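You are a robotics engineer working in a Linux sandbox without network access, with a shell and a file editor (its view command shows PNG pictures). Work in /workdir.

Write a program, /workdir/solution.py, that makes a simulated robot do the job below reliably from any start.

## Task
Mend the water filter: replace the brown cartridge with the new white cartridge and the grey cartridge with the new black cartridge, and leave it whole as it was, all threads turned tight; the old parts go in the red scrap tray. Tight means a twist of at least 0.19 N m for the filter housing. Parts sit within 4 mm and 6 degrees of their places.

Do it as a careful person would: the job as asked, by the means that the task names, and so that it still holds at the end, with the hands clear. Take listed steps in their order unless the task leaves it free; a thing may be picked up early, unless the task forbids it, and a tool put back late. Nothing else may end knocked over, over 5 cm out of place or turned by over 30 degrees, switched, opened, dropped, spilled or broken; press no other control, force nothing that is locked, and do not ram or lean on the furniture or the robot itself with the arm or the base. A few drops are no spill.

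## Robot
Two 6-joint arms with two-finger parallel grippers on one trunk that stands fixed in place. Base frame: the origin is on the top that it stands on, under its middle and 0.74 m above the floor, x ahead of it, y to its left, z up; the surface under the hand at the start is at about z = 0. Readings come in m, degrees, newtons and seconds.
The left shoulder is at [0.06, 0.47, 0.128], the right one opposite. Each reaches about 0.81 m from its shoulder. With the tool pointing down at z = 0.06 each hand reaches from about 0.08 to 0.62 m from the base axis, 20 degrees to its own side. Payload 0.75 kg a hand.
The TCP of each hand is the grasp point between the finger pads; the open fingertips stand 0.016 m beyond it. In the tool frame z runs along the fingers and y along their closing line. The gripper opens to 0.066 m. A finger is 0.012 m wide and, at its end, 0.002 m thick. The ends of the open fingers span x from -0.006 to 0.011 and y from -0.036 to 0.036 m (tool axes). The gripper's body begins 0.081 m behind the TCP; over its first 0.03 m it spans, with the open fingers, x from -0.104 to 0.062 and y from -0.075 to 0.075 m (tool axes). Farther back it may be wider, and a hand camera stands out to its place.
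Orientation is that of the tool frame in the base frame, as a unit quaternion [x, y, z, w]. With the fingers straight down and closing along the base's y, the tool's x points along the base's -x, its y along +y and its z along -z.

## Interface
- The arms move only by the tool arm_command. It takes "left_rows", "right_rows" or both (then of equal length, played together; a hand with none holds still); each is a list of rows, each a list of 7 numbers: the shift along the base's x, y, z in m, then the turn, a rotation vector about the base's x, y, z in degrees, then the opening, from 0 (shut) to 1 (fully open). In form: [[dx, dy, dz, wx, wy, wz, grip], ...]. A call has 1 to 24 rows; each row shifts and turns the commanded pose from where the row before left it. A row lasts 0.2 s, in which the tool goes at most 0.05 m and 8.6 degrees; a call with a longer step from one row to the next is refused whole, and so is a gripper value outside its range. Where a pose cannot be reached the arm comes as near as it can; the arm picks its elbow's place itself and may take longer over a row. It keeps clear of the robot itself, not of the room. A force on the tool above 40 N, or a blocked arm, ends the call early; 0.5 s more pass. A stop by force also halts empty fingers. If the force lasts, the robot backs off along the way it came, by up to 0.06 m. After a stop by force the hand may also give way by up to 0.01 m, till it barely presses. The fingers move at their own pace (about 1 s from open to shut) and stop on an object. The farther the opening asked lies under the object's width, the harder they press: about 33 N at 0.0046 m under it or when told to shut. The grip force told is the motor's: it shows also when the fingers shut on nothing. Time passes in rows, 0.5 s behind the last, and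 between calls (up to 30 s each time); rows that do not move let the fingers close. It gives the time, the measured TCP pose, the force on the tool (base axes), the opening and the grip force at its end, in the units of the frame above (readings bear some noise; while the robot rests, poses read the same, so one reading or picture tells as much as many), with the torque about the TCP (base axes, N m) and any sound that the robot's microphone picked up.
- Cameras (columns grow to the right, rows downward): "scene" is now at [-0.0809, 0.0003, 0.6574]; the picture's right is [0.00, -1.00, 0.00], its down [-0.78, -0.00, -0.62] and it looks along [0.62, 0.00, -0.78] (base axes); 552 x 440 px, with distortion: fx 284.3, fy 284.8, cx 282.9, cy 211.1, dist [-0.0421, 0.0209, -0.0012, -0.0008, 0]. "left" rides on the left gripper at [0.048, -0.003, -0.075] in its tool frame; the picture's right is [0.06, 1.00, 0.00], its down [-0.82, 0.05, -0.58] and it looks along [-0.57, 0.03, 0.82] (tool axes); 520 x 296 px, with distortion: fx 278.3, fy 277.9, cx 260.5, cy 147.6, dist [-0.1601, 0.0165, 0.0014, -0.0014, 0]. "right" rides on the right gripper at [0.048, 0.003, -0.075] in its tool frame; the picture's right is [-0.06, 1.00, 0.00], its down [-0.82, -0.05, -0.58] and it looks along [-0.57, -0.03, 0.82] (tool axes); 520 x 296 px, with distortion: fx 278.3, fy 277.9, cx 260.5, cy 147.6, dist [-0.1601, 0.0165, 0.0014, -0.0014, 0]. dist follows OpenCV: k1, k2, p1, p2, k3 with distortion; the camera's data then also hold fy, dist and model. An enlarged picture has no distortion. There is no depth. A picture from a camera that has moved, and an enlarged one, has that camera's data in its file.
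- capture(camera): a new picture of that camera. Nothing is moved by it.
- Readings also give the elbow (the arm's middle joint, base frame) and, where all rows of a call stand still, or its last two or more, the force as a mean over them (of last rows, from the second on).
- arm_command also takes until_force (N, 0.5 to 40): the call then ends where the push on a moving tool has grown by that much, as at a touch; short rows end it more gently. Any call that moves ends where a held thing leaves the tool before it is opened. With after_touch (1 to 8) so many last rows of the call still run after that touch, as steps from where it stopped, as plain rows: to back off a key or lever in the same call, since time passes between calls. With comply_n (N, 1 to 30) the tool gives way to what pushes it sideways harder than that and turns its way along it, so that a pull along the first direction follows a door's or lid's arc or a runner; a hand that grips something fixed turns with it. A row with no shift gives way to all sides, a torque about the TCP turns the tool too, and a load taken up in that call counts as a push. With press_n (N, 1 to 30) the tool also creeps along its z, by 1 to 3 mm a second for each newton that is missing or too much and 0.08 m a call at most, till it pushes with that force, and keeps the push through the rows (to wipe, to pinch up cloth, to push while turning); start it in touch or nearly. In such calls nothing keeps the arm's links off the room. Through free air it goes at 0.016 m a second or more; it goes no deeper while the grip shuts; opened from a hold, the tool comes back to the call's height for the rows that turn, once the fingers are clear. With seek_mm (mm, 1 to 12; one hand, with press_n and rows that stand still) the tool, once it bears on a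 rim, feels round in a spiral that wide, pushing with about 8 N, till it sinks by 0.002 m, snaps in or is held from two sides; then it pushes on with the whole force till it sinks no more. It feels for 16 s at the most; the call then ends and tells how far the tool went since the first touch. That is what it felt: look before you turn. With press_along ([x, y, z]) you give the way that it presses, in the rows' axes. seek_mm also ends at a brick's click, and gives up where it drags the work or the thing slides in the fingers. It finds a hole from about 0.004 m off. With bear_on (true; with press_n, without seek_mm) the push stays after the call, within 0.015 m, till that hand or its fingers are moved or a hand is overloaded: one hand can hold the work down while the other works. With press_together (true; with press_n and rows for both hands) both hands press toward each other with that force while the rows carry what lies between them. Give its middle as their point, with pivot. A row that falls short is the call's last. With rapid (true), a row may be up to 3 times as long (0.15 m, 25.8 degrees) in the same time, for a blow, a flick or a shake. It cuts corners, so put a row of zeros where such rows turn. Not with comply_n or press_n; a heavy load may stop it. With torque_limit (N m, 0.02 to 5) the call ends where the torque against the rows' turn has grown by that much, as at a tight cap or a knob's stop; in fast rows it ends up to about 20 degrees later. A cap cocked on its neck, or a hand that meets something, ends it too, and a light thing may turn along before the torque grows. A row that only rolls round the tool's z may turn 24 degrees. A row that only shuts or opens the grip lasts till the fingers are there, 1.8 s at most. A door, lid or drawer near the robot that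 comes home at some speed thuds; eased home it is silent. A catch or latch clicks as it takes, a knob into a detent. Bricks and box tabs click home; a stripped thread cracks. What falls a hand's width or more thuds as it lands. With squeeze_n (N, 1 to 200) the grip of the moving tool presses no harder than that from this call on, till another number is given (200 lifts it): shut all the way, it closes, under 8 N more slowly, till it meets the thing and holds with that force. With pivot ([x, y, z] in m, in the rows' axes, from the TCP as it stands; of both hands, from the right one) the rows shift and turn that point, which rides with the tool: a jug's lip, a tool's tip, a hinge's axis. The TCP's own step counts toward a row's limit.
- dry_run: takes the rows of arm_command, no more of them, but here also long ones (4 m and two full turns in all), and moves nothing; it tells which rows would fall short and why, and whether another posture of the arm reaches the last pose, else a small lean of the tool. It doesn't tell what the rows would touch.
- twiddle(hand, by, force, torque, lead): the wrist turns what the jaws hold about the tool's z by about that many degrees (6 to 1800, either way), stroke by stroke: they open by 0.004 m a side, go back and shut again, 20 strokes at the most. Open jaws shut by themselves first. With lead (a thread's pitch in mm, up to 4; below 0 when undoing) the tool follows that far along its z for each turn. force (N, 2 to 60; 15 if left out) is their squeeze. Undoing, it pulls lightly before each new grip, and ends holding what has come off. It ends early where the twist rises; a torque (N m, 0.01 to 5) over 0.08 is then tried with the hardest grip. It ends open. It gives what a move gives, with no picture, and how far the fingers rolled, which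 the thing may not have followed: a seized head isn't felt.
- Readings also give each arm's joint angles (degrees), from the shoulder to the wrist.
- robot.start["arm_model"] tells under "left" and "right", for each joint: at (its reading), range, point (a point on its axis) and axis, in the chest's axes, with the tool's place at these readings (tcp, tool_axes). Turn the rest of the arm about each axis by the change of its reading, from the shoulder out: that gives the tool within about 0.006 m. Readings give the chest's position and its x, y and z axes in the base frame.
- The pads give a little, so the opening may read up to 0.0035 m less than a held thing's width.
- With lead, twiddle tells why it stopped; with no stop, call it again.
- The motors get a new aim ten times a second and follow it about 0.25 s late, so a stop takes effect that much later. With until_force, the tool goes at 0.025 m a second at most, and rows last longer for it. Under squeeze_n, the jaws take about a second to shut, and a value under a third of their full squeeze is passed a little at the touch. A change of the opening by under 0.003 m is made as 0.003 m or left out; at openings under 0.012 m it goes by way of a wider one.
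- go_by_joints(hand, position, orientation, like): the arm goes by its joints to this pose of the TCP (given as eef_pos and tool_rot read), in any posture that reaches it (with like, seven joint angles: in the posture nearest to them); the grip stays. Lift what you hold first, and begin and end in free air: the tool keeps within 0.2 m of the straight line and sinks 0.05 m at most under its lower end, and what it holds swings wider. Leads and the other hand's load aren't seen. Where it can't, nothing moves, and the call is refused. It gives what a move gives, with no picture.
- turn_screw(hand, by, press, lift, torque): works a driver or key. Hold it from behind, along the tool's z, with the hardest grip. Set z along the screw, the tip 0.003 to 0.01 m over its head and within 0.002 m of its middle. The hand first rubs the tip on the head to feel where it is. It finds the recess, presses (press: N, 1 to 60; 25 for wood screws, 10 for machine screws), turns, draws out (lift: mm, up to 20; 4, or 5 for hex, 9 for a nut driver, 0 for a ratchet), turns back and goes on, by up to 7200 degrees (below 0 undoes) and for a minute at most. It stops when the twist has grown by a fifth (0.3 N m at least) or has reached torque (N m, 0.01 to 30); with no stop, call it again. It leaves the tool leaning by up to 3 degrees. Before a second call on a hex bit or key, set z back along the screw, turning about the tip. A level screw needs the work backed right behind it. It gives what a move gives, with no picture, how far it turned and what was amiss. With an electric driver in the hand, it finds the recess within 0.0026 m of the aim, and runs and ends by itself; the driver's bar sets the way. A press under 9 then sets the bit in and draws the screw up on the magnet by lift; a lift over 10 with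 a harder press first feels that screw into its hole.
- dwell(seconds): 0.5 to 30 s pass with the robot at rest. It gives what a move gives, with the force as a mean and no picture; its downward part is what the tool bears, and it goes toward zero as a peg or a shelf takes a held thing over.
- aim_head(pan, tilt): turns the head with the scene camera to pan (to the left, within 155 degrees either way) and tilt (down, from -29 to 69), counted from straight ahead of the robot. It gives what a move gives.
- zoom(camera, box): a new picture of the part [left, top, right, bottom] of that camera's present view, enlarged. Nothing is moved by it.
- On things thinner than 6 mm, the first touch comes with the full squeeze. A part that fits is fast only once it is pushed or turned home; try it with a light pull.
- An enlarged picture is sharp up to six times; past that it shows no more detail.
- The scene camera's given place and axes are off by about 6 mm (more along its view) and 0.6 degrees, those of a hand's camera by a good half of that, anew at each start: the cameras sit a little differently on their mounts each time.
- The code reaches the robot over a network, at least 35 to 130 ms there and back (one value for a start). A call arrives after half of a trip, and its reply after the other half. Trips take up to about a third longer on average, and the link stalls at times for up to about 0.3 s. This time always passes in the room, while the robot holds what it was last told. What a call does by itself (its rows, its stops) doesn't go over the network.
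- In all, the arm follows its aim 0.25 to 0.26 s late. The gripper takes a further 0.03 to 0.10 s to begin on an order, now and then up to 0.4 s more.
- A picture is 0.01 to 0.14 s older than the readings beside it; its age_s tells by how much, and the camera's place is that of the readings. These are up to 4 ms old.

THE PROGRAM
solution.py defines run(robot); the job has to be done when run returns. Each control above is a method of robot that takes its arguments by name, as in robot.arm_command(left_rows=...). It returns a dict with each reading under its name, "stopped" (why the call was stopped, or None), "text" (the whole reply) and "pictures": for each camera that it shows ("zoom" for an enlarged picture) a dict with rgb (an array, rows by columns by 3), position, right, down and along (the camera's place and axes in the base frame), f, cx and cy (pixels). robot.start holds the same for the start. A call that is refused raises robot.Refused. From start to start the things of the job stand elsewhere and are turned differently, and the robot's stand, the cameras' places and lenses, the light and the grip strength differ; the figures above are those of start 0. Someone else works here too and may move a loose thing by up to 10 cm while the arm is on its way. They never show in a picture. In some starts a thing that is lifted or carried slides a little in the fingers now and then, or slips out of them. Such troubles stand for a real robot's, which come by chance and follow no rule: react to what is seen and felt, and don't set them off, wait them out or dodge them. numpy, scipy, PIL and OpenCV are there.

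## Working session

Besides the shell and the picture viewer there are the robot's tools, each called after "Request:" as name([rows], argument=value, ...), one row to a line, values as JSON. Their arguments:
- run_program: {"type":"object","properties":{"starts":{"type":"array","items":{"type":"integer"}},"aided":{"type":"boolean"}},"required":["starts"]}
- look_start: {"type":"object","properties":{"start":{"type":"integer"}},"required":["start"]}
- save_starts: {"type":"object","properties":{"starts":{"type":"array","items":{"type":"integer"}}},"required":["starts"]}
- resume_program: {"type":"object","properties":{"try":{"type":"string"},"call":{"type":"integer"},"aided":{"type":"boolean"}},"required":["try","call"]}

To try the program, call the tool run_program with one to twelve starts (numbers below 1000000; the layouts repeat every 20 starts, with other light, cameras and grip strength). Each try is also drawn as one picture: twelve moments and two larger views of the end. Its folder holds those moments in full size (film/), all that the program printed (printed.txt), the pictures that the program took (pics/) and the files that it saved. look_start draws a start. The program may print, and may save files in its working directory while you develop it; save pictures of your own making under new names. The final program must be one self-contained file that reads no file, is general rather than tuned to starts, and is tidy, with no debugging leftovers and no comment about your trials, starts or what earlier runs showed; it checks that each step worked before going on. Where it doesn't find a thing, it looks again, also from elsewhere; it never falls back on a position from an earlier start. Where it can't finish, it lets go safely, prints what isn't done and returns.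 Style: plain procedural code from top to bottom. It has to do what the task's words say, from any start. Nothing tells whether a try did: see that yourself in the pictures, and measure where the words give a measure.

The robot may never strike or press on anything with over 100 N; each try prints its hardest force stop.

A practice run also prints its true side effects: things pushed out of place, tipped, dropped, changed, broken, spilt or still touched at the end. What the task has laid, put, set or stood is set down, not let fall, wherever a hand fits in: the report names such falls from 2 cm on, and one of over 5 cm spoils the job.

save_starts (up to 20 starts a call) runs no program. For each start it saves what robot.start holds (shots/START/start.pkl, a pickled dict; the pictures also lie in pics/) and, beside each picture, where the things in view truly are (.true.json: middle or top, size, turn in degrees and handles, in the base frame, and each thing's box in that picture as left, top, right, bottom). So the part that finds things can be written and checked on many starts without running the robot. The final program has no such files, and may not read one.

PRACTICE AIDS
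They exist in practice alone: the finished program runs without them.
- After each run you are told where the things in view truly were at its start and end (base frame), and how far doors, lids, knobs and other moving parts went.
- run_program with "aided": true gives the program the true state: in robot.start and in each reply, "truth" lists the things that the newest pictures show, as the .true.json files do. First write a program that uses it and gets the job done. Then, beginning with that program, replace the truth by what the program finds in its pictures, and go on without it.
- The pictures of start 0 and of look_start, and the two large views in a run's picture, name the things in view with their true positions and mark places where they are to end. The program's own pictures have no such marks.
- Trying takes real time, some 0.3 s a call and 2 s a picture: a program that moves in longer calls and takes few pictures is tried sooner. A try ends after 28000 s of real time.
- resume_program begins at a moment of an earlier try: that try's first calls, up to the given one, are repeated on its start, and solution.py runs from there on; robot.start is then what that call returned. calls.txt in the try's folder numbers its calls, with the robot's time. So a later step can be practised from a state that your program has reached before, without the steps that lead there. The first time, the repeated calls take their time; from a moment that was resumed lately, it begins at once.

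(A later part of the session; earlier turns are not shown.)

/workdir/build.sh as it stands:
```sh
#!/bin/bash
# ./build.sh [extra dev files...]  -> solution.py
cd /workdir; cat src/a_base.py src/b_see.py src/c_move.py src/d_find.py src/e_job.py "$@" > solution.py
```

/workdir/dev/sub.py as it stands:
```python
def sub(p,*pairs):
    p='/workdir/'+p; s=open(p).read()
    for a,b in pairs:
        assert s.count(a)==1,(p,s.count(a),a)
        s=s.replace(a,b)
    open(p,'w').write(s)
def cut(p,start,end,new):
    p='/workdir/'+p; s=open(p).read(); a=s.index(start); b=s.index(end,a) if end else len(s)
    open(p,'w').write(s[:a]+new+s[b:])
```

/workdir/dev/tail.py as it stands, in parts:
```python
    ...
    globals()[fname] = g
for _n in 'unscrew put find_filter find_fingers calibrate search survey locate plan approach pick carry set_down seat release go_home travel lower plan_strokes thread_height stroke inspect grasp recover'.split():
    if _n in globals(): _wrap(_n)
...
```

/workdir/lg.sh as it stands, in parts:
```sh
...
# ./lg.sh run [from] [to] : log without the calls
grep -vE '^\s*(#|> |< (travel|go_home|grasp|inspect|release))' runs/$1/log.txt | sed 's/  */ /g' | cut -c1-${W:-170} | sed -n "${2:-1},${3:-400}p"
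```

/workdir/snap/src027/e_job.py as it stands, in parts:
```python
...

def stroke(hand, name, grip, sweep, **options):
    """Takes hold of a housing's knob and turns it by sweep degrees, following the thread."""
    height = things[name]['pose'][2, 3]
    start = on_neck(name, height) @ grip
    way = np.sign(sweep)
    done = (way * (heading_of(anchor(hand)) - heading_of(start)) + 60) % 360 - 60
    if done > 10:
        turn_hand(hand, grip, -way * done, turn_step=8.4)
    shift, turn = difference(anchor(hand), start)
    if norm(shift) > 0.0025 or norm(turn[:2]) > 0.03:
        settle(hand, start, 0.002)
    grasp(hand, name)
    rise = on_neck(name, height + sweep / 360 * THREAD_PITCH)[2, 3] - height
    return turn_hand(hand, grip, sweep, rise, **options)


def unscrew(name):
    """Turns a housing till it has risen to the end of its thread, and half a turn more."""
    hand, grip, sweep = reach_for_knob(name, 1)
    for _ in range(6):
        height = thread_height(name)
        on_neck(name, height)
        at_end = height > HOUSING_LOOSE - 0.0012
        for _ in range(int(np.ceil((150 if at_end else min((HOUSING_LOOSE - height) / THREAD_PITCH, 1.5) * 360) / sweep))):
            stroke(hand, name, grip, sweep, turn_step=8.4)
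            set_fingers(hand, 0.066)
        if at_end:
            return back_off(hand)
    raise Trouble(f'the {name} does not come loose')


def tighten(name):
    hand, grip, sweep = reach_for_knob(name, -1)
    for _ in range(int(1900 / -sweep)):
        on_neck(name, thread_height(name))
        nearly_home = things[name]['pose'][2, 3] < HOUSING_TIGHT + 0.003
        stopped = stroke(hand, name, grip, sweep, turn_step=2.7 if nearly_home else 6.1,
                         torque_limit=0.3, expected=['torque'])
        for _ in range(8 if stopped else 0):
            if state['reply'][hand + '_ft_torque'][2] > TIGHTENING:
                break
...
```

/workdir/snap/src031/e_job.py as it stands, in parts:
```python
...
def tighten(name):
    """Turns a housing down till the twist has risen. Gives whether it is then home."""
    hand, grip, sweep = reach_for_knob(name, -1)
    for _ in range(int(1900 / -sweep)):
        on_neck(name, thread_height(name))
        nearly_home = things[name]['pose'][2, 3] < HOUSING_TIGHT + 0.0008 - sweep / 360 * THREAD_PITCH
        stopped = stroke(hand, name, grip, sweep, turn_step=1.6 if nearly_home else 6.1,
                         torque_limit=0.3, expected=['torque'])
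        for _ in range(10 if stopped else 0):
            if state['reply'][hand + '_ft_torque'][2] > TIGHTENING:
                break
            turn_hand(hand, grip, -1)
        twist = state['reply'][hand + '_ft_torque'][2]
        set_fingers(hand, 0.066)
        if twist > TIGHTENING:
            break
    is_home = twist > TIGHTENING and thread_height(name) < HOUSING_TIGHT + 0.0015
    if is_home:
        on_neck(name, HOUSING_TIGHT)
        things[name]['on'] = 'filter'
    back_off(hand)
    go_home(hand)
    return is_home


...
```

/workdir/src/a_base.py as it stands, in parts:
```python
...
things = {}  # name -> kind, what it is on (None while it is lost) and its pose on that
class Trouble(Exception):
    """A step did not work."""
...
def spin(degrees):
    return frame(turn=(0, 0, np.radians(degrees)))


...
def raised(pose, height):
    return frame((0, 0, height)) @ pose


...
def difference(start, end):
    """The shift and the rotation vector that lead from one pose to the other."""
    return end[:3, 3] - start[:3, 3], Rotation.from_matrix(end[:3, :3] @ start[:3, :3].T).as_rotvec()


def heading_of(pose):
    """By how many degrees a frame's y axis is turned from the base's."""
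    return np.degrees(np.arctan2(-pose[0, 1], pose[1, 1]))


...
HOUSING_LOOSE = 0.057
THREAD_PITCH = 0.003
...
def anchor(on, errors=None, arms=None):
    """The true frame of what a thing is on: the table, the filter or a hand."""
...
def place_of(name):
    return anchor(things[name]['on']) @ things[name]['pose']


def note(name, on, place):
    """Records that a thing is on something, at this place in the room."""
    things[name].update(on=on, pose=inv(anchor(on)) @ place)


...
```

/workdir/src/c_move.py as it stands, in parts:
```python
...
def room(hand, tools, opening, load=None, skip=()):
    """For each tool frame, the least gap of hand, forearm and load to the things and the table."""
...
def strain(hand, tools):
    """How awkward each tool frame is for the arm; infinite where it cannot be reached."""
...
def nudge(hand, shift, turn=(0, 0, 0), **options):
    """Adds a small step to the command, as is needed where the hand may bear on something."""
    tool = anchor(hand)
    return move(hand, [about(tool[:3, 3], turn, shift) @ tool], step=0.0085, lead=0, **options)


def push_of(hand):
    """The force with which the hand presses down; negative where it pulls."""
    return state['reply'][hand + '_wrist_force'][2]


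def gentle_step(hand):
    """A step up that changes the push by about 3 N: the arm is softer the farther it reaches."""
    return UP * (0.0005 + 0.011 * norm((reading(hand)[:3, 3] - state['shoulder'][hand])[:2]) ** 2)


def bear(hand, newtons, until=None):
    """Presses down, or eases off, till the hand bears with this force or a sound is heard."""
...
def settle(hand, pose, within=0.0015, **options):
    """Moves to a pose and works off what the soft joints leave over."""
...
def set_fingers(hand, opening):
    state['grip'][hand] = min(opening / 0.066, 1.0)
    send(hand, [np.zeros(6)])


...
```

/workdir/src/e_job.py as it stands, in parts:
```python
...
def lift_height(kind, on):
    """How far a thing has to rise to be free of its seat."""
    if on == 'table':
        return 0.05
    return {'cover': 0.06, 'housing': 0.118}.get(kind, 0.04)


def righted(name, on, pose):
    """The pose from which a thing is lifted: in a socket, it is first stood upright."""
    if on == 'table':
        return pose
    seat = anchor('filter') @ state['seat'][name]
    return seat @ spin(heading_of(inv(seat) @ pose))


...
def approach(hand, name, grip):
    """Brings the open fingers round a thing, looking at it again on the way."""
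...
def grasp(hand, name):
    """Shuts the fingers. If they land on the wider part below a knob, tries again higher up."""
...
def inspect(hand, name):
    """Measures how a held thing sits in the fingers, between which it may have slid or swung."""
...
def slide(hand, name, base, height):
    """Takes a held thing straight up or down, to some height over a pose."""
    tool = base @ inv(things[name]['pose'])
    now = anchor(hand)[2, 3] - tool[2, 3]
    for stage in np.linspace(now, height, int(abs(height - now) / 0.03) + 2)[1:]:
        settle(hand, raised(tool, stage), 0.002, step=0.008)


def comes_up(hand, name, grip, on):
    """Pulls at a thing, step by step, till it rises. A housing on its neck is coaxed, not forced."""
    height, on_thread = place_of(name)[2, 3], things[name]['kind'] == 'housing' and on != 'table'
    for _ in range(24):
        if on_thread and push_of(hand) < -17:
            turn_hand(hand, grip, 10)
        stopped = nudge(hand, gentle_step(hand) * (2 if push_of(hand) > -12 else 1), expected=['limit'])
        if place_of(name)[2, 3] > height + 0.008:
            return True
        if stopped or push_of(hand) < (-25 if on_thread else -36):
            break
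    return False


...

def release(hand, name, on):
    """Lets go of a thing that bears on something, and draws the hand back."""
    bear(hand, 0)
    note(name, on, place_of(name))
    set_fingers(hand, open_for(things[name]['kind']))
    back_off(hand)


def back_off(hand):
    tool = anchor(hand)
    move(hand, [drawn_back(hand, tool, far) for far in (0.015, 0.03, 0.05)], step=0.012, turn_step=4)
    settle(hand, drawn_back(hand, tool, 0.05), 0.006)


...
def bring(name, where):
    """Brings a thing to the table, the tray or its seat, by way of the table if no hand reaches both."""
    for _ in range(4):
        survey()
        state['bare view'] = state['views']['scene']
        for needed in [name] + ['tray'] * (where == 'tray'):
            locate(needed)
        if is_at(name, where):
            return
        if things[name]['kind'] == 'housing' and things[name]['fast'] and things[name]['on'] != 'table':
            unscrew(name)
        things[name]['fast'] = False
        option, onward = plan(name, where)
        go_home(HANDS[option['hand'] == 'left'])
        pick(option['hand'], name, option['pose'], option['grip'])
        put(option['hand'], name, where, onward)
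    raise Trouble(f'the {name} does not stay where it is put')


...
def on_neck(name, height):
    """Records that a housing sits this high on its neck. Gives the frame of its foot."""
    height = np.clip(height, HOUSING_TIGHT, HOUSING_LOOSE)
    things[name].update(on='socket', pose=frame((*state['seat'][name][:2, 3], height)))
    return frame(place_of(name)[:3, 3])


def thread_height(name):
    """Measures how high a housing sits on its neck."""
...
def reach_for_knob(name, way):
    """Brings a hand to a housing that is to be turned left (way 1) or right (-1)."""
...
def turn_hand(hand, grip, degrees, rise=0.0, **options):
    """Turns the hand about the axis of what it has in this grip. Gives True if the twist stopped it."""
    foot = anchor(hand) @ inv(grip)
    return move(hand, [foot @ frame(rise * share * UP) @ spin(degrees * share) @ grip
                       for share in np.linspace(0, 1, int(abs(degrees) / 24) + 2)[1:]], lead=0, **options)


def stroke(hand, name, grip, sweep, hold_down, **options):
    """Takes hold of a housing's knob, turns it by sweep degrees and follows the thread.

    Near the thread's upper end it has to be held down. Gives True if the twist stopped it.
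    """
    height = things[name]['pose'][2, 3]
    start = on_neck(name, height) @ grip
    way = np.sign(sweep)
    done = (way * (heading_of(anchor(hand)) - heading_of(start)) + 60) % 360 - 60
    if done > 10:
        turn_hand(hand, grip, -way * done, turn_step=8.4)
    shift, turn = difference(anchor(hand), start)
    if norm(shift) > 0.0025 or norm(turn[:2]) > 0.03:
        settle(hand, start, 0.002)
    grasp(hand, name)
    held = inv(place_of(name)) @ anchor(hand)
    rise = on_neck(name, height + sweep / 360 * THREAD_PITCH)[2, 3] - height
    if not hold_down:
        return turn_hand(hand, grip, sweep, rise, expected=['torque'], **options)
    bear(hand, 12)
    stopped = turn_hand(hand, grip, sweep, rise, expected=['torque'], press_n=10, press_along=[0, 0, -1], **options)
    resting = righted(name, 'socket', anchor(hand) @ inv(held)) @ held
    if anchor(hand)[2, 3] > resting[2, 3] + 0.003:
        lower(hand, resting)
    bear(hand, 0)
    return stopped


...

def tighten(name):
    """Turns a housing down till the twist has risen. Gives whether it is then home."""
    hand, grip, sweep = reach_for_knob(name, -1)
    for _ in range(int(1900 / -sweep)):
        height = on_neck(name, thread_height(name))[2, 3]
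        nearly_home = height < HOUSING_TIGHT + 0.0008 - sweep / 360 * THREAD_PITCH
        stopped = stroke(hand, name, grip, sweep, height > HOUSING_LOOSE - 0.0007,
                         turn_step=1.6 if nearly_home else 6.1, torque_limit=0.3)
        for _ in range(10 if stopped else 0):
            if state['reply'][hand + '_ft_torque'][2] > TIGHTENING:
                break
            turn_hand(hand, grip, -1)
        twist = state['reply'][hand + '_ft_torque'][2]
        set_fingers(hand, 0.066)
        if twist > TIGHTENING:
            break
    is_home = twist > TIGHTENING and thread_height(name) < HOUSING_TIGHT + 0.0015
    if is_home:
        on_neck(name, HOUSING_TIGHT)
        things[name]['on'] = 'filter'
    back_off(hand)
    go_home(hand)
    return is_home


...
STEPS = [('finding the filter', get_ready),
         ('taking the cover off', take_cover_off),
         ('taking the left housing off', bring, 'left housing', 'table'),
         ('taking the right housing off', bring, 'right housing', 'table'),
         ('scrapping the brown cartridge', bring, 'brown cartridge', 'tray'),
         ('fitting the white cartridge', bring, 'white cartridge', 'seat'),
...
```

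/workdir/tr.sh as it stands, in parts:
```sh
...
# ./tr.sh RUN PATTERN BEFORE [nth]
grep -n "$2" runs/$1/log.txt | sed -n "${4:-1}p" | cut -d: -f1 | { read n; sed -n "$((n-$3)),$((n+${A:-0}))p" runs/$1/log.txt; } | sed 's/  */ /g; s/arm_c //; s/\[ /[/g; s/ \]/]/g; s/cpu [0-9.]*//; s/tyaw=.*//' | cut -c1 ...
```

```bash
cd /workdir && for s in 38 52; do echo == $s; grep -E "press_n': 10|< thread_height|> lower|> unscrew|> tighten|> pick" runs/032_start$s/log.txt | sed 's/  */ /g; s/cpu [0-9.]*//; s/tyaw=.*//; s/arm_c //; s/t=[0-9.]* //; s/{.*}//; s/stopped in row.*torque grew.*/TORQUE/; s/< thread_height *\(0.....\)[0-9]* c=.*ERR/h \1/; s/d \[[^]]*\]//' | awk '/^ h 0.0(48|49|50|51|52|53)/{next} 1' | cut -c1-130 | head -44; done
```

```text
== 38
 > pick right cover (call 46)
 > lower right (call 79)
 > unscrew left housing (call 128)
 h 0.0477=[ 3.4 -4.5 -0.2] ttilt=0 
 h 0.0548=[ 2. -4.3 0.9] ttilt=0 
 h 0.0556=[ 1.5 -4.4 1.6] ttilt=0 
 #218 l n=20  [ 1. 1.3 91.7] p [0.3825 0.0218 0.1896] F [-9.5, 12.4, 10.7] T [0.23, -0.42, -0.21] o 0.0389  
 h 0.0561=[ 1.7 -4.3 1.1] ttilt=0 
 #238 l n=20  [ 3.8 -1.4 91.7] p [0.3829 0.0212 0.1897] F [-11.3, 18.6, 12.3] T [0.34, -0.14, -0.19] o 0.0389  
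 h 0.0573=[ 1.3 -4.4 1.4] ttilt=0 
 #250 l n=20  [ 3.1 -1.1 91.7] p [0.382 0.0213 0.1917] F [-11.4, 10.9, 15.9] T [0.52, -0.05, -0.19] o 0.038  
 h 0.0580=[ 1.2 -4.4 1. ] ttilt=0 
 #270 l n=20  [ 2.7 -0. 91.7] p [0.382 0.0218 0.1876] F [-7.2, 14.1, 14.2] T [0.33, -0.24, -0.25] o 0.038  
 h 0.0593=[ 2.4 -4.6 0.1] ttilt=4 
 #284 l n=20  [ 3.7 -2.2 81.5] p [0.3846 0.0221 0.1913] F [-10.0, 10.3, -6.9] T [-0.32, -0.44, 0.15] o 0.0386  TORQUE
 > pick left left housing (call 288)
 > lower left (call 322)
 > unscrew right housing (call 340)
 h 0.0559=[-0.2 -3.9 1.9] ttilt=0 
 #390 r n=24  [ -0.3 -6.5 113.8] p [ 0.3784 -0.1289 0.1932] F [3.6, 2.0, 12.8] T [0.18, 0.21, -0.07] o 0.0386  
 #391 r n=16  [-0.2 -4.3 75.9] p [ 0.3784 -0.1293 0.1925] F [4.1, 2.5, 11.4] T [-0.05, 0.26, -0.11] o 0.0389  
 h 0.0570=[ 0.1 -4. 1.1] ttilt=0 
 #402 r n=24  [ 1.9 -4. 113.9] p [ 0.3786 -0.1279 0.1956] F [-4.6, -5.7, 6.8] T [0.18, 0.1, -0.1] o 0.0389  
 #403 r n=16  [ 1.3 -2.7 75.9] p [ 0.377 -0.128 0.1955] F [1.8, 0.5, 17.9] T [-0.18, 0.37, -0.19] o 0.0386  
 h 0.0584=[-0.3 -4.1 1.5] ttilt=0 
 #419 r n=19  [-0.8 -5.3 79.8] p [ 0.3779 -0.1295 0.1969] F [-2.1, -2.6, 7.7] T [0.1, -0.22, -0.11] o 0.0389  
 > pick right right housing (call 424)
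 > lower right (call 461)
 > pick left left housing (call 479)
 > lower left (call 533)
> tighten left housing (call 553)
 h 0.0584=[ 1.2 -4.4 1.4] ttilt=0 
 h 0.0583=[ 1.2 -4.3 1.3] ttilt=0 
 #575 l n=16  [ -6.1 -5.2 -91. ] p [0.3836 0.0214 0.1905] F [-4.6, 4.1, 11.6] T [-0.12, 0.31, 0.22] o 0.0394  
 h 0.0561=[ 2.5 -4.3 0.1] ttilt=0 
 h 0.0560=[ 1.8 -4.4 1. ] ttilt=0 
 h 0.0557=[ 1.4 -4.4 0.8] ttilt=0 
 h 0.0548=[ 1.8 -4.4 0.8] ttilt=0 
== 52
 > pick left cover (call 46)
 > lower left (call 82)
 > unscrew left housing (call 133)
 h 0.0555=[-5.8 -0.3 1.5] ttilt=0 
 #177 l n=24  [ -4.4 6.8 113.7] p [0.3757 0.1102 0.1934] F [-0.9, -1.7, 9.9] T [0.35, -0.21, -0.07] o 0.0386  
 #178 l n=16  [-2.9 4.6 75.8] p [0.3756 0.1072 0.1928] F [1.8, -4.5, 10.5] T [0.61, 0.59, -0.12] o 0.0391  
 h 0.0571=[-5.8 -0.2 1.1] ttilt=0 
 #194 l n=24  [ -4.3 6.5 113.7] p [0.3769 0.1096 0.1925] F [8.2, -8.9, 16.9] T [0.64, 0.02, -0.1] o 0.0389  
 #195 l n=16  [-2.8 4.3 75.8] p [0.3765 0.1125 0.1928] F [-0.9, 2.4, 13.4] T [0.42, 0.15, -0.17] o 0.0394  
 h 0.0573=[-4.4 0.2 0.3] ttilt=0 
 #209 l n=17  [-3.2 4.6 79.8] p [0.3781 0.1098 0.1952] F [4.2, -4.0, 11.1] T [0.05, -0.26, -0.13] o 0.038  
 > pick left left housing (call 213)
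 > lower left (call 242)
 > unscrew right housing (call 261)
 h 0.0553=[-6.2 0.4 1.4] ttilt=0 
 #309 r n=24  [ -5.7 -1.5 119.1] p [ 0.3784 -0.0235 0.1884] F [-6.4, -10.1, 23.0] T [-0.43, 0.7, -0.08] o 0.0391  
 h 0.0554=[-5.8 0.5 0.5] ttilt=0 
 #322 r n=24  [ -6.9 -2. 119. ] p [ 0.3788 -0.0247 0.1902] F [-13.5, -23.0, 15.3] T [-0.13, 0.61, -0.08] o 0.0382  
 h 0.0567=[-6.2 0.5 0.7] ttilt=0 
 #344 r n=24  [ -7.7 -5.5 118.8] p [ 0.3785 -0.025 0.1909] F [-12.8, -16.4, 14.0] T [-0.2, 0.56, -0.12] o 0.0394  
 h 0.0574=[-5.9 0.5 0.4] ttilt=0 
 #363 r n=16  [-5.2 -4.6 79.3] p [ 0.3761 -0.0234 0.1915] F [-2.5, -0.2, 10.6] T [-0.05, 0.33, -0.08] o 0.0382  
 > pick right right housing (call 367)
 > lower right (call 410)
 > pick left left housing (call 429)
 > pick left left housing (call 452)
 > lower left (call 498)
> tighten left housing (call 516)
 h 0.0583=[-6.3 -0.3 1.4] ttilt=0 
 h 0.0582=[-6.3 -0.2 1.3] ttilt=0 
 #533 l n=24  [ -0.2 -8.6 -142.2] p [0.378 0.1093 0.1916] F [6.5, -5.2, 11.9] T [-0.01, 0.64, 0.07] o 0.0379  
 #534 l n=8  [ -0.1 -2.9 -47.4] p [0.3781 0.1094 0.1902] F [-1.2, 1.4, 11.6] T [0.01, 0.23, 0.1] o 0.0382  
 h 0.0557=[-5.4 -0.1 0.7] ttilt=0 
 h 0.0544=[-5.6 -0.2 0.5] ttilt=0 
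 h 0.0479=[-4.5 0.2 -0.1] ttilt=0 
```

```bash
cd /workdir && cat > /tmp/e3.py <<'E'
exec(open('/workdir/dev/sub.py').read())
c='src/c_move.py'; e='src/e_job.py'; d='src/d_find.py'
cut(e, "def comes_up(", "def release(", '''def comes_up(hand, name, newtons):
    """Pulls at a held thing, step by step and with this force at most, till it rises."""
    height = place_of(name)[2, 3]
    for _ in range(24):
        stopped = nudge(hand, gentle_step(hand) * (2 if push_of(hand) > -10 else 1), expected=['limit'])
        if place_of(name)[2, 3] > height + 0.008:
            return True
        if stopped or push_of(hand) < -newtons:
            break
    return False


def is_threaded(name):
    return things[name]['kind'] == 'housing' and things[name]['fast'] and things[name]['on'] != 'table'


def pick(hand, name, pose, grip):
    """Takes a thing from the table or its seat and lifts it clear."""
    kind, on = things[name]['kind'], things[name]['on']
    note(name, on, pose)
    approach(hand, name, grip)
    start = righted(name, on, place_of(name))
    if is_threaded(name):
        twist_off(hand, name, grip)
    else:
        grasp(hand, name)
        note(name, hand, place_of(name))
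        if norm(difference(place_of(name), start)[1]) > 0.08:
            settle(hand, raised(start, 0.004) @ inv(things[name]['pose']), 0.004, step=0.005, turn_step=2)
        if not comes_up(hand, name, 25 if kind == 'housing' else 36):
            things[name]['fast'] = True
            release(hand, name, on)
            raise Trouble(f'the {name} does not come up')
    things[name]['fast'] = False
    slide(hand, name, start, lift_height(kind, on))
    inspect(hand, name)


''')
sub(e, ("""        if things[name]['kind'] == 'housing' and things[name]['fast'] and things[name]['on'] != 'table':
            unscrew(name)
        things[name]['fast'] = False
""", """        if is_threaded(name):
            unscrew(name)
"""))
cut(e, "def stroke(", "def tighten(", '''def stroke(hand, name, grip, sweep, **options):
    """Takes hold of a housing's knob and turns it by sweep degrees, following the thread."""
    height = things[name]['pose'][2, 3]
    start = on_neck(name, height) @ grip
    way = np.sign(sweep)
    done = (way * (heading_of(anchor(hand)) - heading_of(start)) + 60) % 360 - 60
    if done > 10:
        turn_hand(hand, grip, -way * done, turn_step=8.4)
    shift, turn = difference(anchor(hand), start)
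    if norm(shift) > 0.0025 or norm(turn[:2]) > 0.03:
        settle(hand, start, 0.002)
    grasp(hand, name)
    rise = on_neck(name, height + sweep / 360 * THREAD_PITCH)[2, 3] - height
    return turn_hand(hand, grip, sweep, rise, **options)


def thread_left(name):
    """Measures by how many degrees a housing has to be turned to come free."""
    return (HOUSING_LOOSE - on_neck(name, thread_height(name))[2, 3]) / THREAD_PITCH * 360


def unscrew(name):
    """Undoes a housing so far that a little of its thread still holds it upright."""
    counted = thread_left(name) - 50
    if counted < 60:
        return
    hand, grip, sweep = reach_for_knob(name, 1)
    for _ in range(int(2000 / sweep)):
        degrees = min(max(counted, thread_left(name) - 90), sweep)
        if degrees < 30:
            return back_off(hand)
        stroke(hand, name, grip, degrees, turn_step=8.4)
        set_fingers(hand, 0.066)
        counted -= degrees
    raise Trouble(f'the {name} does not come loose')


def twist_off(hand, name, grip):
    """Undoes the last of a housing's thread in strokes that end in the grip for lifting it."""
    place = place_of(name)
    tools = np.array([place @ spin(-degrees) @ grip for degrees in range(30, 91, 15)])
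    fine = (strain(hand, tools) < 4) & (room(hand, tools, 0.066, skip=[name]) > 0.008)
    sweep = max(15 + 15 * np.cumprod(fine).sum(), 30)
    for _ in range(600 // sweep):
        settle(hand, place @ spin(-sweep) @ grip, 0.002)
        grasp(hand, name)
        note(name, hand, place @ spin(-sweep))
        turn_hand(hand, grip, sweep, turn_step=5, torque_limit=0.6, expected=['torque'])
        if comes_up(hand, name, 20):
            return
        bear(hand, 0)
        note(name, 'socket', place)
        set_fingers(hand, 0.066)
    raise Trouble(f'the {name} does not come off its neck')


''')
sub(e, ("""        stopped = stroke(hand, name, grip, sweep, height > HOUSING_LOOSE - 0.0007,
                         turn_step=1.6 if nearly_home else 6.1, torque_limit=0.3)
""", """        stopped = stroke(hand, name, grip, sweep, turn_step=1.6 if nearly_home else 6.1,
                         torque_limit=0.3, expected=['torque'])
"""))
E
python3 /tmp/e3.py; sed -i "s/'unscrew put /'unscrew twist_off comes_up put /" dev/tail.py; cat > dev/exp_unscrew.py <<'E'

STEPS[4:] = []
E
./build.sh dev/tail.py dev/exp_unscrew.py
```

```text
(no output)
```

Request:
run_program(starts=[38,52,58,37,40,49], aided=true)

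```text
start 38: the program ran to its end; ended at 637 s after 438 calls; force stops 0; side effects: none; picture: runs/033_start38/film.png
truly, at the start (base frame, m): white cartridge middle [0.168, 0.107, 0.06], turned 0.0 degrees; black cartridge middle [0.222, -0.009, 0.06], turned 119.0 degrees; filter housing middle [0.38, 0.01, 0.115], turned -90.0 degrees; filter housing middle [0.38, -0.13, 0.115], turned -90.0 degrees; white filter cover middle [0.38, -0.06, 0.176], turned -90.0 degrees; brown cartridge middle [0.38, 0.01, 0.096], turned -90.0 degrees; grey cartridge middle [0.38, -0.13, 0.096], turned -90.0 degrees; red scrap tray top [0.32, -0.37, 0.004], turned -90.0 degrees; red scrap tray middle [0.32, -0.37, 0.02], turned -90.0 degrees
truly, at the end (base frame, m): white cartridge middle [0.168, 0.107, 0.06], turned 0.0 degrees; black cartridge middle [0.222, -0.009, 0.06], turned 119.0 degrees; filter housing middle [0.244, 0.303, 0.067], turned 2.0 degrees; filter housing middle [0.222, -0.596, 0.067], turned -135.0 degrees; white filter cover middle [0.1, -0.181, 0.036], turned -149.0 degrees; brown cartridge middle [0.38, 0.01, 0.096], turned -90.0 degrees; grey cartridge middle [0.38, -0.13, 0.096], turned -90.0 degrees; red scrap tray top [0.32, -0.37, 0.004], turned -90.0 degrees; red scrap tray middle [0.32, -0.37, 0.02], turned -90.0 degrees
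The filter is mended.
calls 438 clock 637.0 cpu 79

start 52: the program ran to its end; ended at 604 s after 415 calls; force stops 0; side effects: none; picture: runs/033_start52/film.png
truly, at the start (base frame, m): white cartridge middle [0.387, 0.315, 0.06], turned -67.0 degrees; black cartridge middle [0.203, 0.133, 0.06], turned 126.0 degrees; filter housing middle [0.38, 0.11, 0.115], turned -90.0 degrees; filter housing middle [0.38, -0.03, 0.115], turned -90.0 degrees; white filter cover middle [0.38, 0.04, 0.176], turned -90.0 degrees; brown cartridge middle [0.38, 0.11, 0.096], turned -90.0 degrees; grey cartridge middle [0.38, -0.03, 0.096], turned -90.0 degrees; red scrap tray top [0.32, -0.27, 0.004], turned -90.0 degrees; red scrap tray middle [0.32, -0.27, 0.02], turned -90.0 degrees; leaflet middle [0.596, 0.282, 0.133], turned -100.0 degrees
truly, at the end (base frame, m): white cartridge middle [0.387, 0.315, 0.06], turned -67.0 degrees; black cartridge middle [0.203, 0.133, 0.06], turned 126.0 degrees; filter housing middle [0.254, 0.599, 0.067], turned 2.0 degrees; filter housing middle [0.106, -0.239, 0.067], turned -57.0 degrees; white filter cover middle [0.163, 0.269, 0.036], turned -150.0 degrees; brown cartridge middle [0.38, 0.11, 0.096], turned -90.0 degrees; grey cartridge middle [0.38, -0.03, 0.096], turned -90.0 degrees; red scrap tray top [0.32, -0.27, 0.004], turned -90.0 degrees; red scrap tray middle [0.32, -0.27, 0.02], turned -90.0 degrees; leaflet middle [0.596, 0.282, 0.133], turned -100.0 degrees
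The filter is mended.
calls 415 clock 603.6 cpu 86

start 58: the program ran to its end; ended at 583 s after 389 calls; force stops 0; side effects: none; picture: runs/033_start58/film.png
truly, at the start (base frame, m): white cartridge middle [0.168, 0.107, 0.06], turned 0.0 degrees; black cartridge middle [0.222, -0.009, 0.06], turned 119.0 degrees; filter housing middle [0.38, 0.01, 0.115], turned -90.0 degrees; filter housing middle [0.38, -0.13, 0.115], turned -90.0 degrees; white filter cover middle [0.38, -0.06, 0.176], turned -90.0 degrees; brown cartridge middle [0.38, 0.01, 0.096], turned -90.0 degrees; grey cartridge middle [0.38, -0.13, 0.096], turned -90.0 degrees; red scrap tray top [0.32, -0.37, 0.004], turned -90.0 degrees; red scrap tray middle [0.32, -0.37, 0.02], turned -90.0 degrees
truly, at the end (base frame, m): white cartridge middle [0.168, 0.107, 0.06], turned 0.0 degrees; black cartridge middle [0.222, -0.009, 0.06], turned 119.0 degrees; filter housing middle [0.245, 0.302, 0.067], turned -28.0 degrees; filter housing middle [0.548, -0.324, 0.067], turned -75.0 degrees; white filter cover middle [0.521, -0.565, 0.036], turned -150.0 degrees; brown cartridge middle [0.38, 0.01, 0.096], turned -90.0 degrees; grey cartridge middle [0.38, -0.13, 0.096], turned -90.0 degrees; red scrap tray top [0.32, -0.37, 0.004], turned -90.0 degrees; red scrap tray middle [0.32, -0.37, 0.02], turned -90.0 degrees
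The filter is mended.
calls 389 clock 583.0 cpu 92

start 37: the program ran to its end; ended at 607 s after 403 calls; force stops 0; side effects: none; picture: runs/033_start37/film.png
truly, at the start (base frame, m): white cartridge middle [0.128, 0.043, 0.06], turned 37.0 degrees; black cartridge middle [0.423, 0.144, 0.06], turned 30.0 degrees; filter housing middle [0.38, -0.04, 0.115], turned -90.0 degrees; filter housing middle [0.38, -0.18, 0.115], turned -90.0 degrees; white filter cover middle [0.38, -0.11, 0.176], turned -90.0 degrees; brown cartridge middle [0.38, -0.04, 0.096], turned -90.0 degrees; grey cartridge middle [0.38, -0.18, 0.096], turned -90.0 degrees; red scrap tray top [0.32, -0.42, 0.004], turned -90.0 degrees; red scrap tray middle [0.32, -0.42, 0.02], turned -90.0 degrees
truly, at the end (base frame, m): white cartridge middle [0.128, 0.043, 0.06], turned 37.0 degrees; black cartridge middle [0.423, 0.144, 0.06], turned 30.0 degrees; filter housing middle [0.547, -0.571, 0.067], turned -89.0 degrees; filter housing middle [0.548, -0.392, 0.067], turned -88.0 degrees; white filter cover middle [0.099, -0.183, 0.036], turned -150.0 degrees; brown cartridge middle [0.379, -0.04, 0.096], turned -90.0 degrees; grey cartridge middle [0.38, -0.18, 0.096], turned -90.0 degrees; red scrap tray top [0.32, -0.42, 0.004], turned -90.0 degrees; red scrap tray middle [0.32, -0.42, 0.02], turned -90.0 degrees
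The filter is mended.
calls 403 clock 606.5 cpu 94

start 40: the program ran to its end; ended at 588 s after 388 calls; force stops 0; side effects: none; picture: runs/033_start40/film.png
truly, at the start (base frame, m): white cartridge middle [0.144, 0.128, 0.06], turned 6.0 degrees; black cartridge middle [0.356, 0.31, 0.06], turned 30.0 degrees; filter housing middle [0.33, 0.16, 0.115], turned -90.0 degrees; filter housing middle [0.33, 0.02, 0.115], turned -90.0 degrees; white filter cover middle [0.33, 0.09, 0.176], turned -90.0 degrees; brown cartridge middle [0.33, 0.16, 0.096], turned -90.0 degrees; grey cartridge middle [0.33, 0.02, 0.096], turned -90.0 degrees; red scrap tray top [0.27, -0.22, 0.004], turned -90.0 degrees; red scrap tray middle [0.27, -0.22, 0.02], turned -90.0 degrees; leaflet middle [0.569, 0.396, 0.133], turned -100.0 degrees
truly, at the end (base frame, m): white cartridge middle [0.144, 0.128, 0.06], turned 6.0 degrees; black cartridge middle [0.356, 0.31, 0.06], turned 30.0 degrees; filter housing middle [0.161, 0.27, 0.067], turned -17.0 degrees; filter housing middle [0.548, -0.302, 0.067], turned -147.0 degrees; white filter cover middle [0.313, 0.54, 0.036], turned 90.0 degrees; brown cartridge middle [0.33, 0.16, 0.096], turned -90.0 degrees; grey cartridge middle [0.331, 0.02, 0.096], turned -89.0 degrees; red scrap tray top [0.27, -0.22, 0.004], turned -90.0 degrees; leaflet middle [0.569, 0.396, 0.133], turned -100.0 degrees; red scrap tray middle [0.27, -0.22, 0.02], turned -90.0 degrees
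The filter is mended.
calls 388 clock 587.7 cpu 80

start 49: the program ran to its end; ended at 568 s after 377 calls; force stops 0; side effects: none; picture: runs/033_start49/film.png
truly, at the start (base frame, m): white cartridge middle [0.268, 0.078, 0.06], turned -145.0 degrees; black cartridge middle [0.311, 0.225, 0.06], turned -136.0 degrees; filter housing middle [0.38, 0.06, 0.115], turned -90.0 degrees; filter housing middle [0.38, -0.08, 0.115], turned -90.0 degrees; white filter cover middle [0.38, -0.01, 0.176], turned -90.0 degrees; brown cartridge middle [0.38, 0.06, 0.096], turned -90.0 degrees; grey cartridge middle [0.38, -0.08, 0.096], turned -90.0 degrees; red scrap tray top [0.32, -0.32, 0.004], turned -90.0 degrees; red scrap tray middle [0.32, -0.32, 0.02], turned -90.0 degrees
truly, at the end (base frame, m): white cartridge middle [0.268, 0.078, 0.06], turned -145.0 degrees; black cartridge middle [0.311, 0.225, 0.06], turned -136.0 degrees; filter housing middle [0.315, 0.393, 0.067], turned -31.0 degrees; filter housing middle [0.316, -0.567, 0.067], turned -131.0 degrees; white filter cover middle [0.556, -0.416, 0.036], turned -120.0 degrees; brown cartridge middle [0.381, 0.06, 0.096], turned -89.0 degrees; grey cartridge middle [0.38, -0.08, 0.096], turned -90.0 degrees; red scrap tray top [0.32, -0.32, 0.004], turned -90.0 degrees; red scrap tray middle [0.32, -0.32, 0.02], turned -90.0 degrees; leaflet middle [0.611, 0.323, 0.133], turned -81.0 degrees
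The filter is mended.
calls 377 clock 568.3 cpu 93
```

```bash
cd /workdir && for s in 38 52 58 37 40 49; do echo == $s; awk '/> twist_off/{f=1} /< twist_off/{f=0; print} f' runs/033_start$s/log.txt | grep -E "torque_limit|< comes_up|twist_off" | sed 's/  */ /g; s/cpu [0-9.]*//; s/tyaw=.*//; s/arm_c //; s/t=[0-9.]* //; s/{.*}//; s/stopped in row.*torque grew.*/TORQUE/; s/d \[[^]]*\]//; s/c=.*ERR//; s/ p \[[^]]*\]//; s/ o 0.*[0-9]//;s/ T \[[^]]*\]//' | grep -v "twist_off" | awk '{printf "%s |", $0} /True/{print ""}' | sed 's/#[0-9]* [lr] n=[0-9]* *\[[^]]* \([0-9.]*\) *\]/\1/g; s/< comes_up//g; s/ttilt=/t/g; s/  */ /g' | cut -c1-420; done
```

```text
== 38
 61.4 F [0.1, 2.7, 9.9] | False =[0.3 0.4 0.5] t0 | 61.4 F [0.5, 2.5, 12.1] | False =[ 0.6 -0.1 0.8] t0 | 61.5 F [11.2, -10.6, 1.7] | False =[ 3.7 -3.2 -0.6] t0 | 61.5 F [6.6, -10.0, 3.7] | True =[ 4.1 -4.1 -1.2] t2 |
 89.7 F [2.8, 4.6, 10.9] | False =[ 2.1 -6.6 -0.5] t0 | 89.7 F [6.4, 5.7, 10.7] | True =[ 2.9 -4.4 -1.2] t2 |
== 52
 F [4.9, -4.8, 11.0] | True =[-4.5 -0.1 0.5] t1 |
 88.9 F [5.4, 12.7, 2.1] | False =[-5.6 1.4 1.2] t0 | F [3.8, 5.0, 2.5] | True =[-6.1 -0.3 -0.8] t1 |
== 58
 61.5 F [10.2, -10.2, 2.5] | False =[ 2.7 -3.5 0.2] t0 | 61.5 F [4.2, -4.2, 9.5] | True =[ 2.6 -4.9 -0.1] t1 |
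 89.7 F [5.4, 5.2, 11.1] | True =[ 3.4 -4.5 -1.3] t2 |
== 37
 91.8 F [2.8, 3.2, 5.0] | True =[-1.1 3.2 1.8] t2 |
 F [0.9, -0.3, 5.3] | True =[-0.4 2.2 -0.2] t1 |
== 40
 F [9.0, -12.4, 0.2] | False =[-1.5 -1.1 0.7] t0 | F [6.0, -5.1, 13.2] | True =[-1.2 -0.3 -0.1] t1 |
 76.3 F [10.0, 18.4, 0.3] | False =[-0.4 0.7 -1.1] t0 | 76.4 F [4.0, 9.7, 8.1] | True =[-0.3 0.1 -1.7] t1 |
== 49
 F [3.6, -5.5, 9.5] | True =[-2.3 -2.6 0.4] t1 |
 89.6 F [1.5, 5.5, 10.0] | False =[-7.1 -4.4 0.5] t0 | 89.6 F [4.3, 5.0, 10.9] | True =[-5.1 -3.7 -1. ] t1 |
```

```bash
cd /workdir && python3 - <<'E'
exec(open('/workdir/dev/sub.py').read())
sub('src/e_job.py', ("thread_left(name) - 50", "thread_left(name) - 80"), ("thread_left(name) - 90", "thread_left(name) - 110"))
E
./build.sh dev/tail.py
```

```text
(no output)
```

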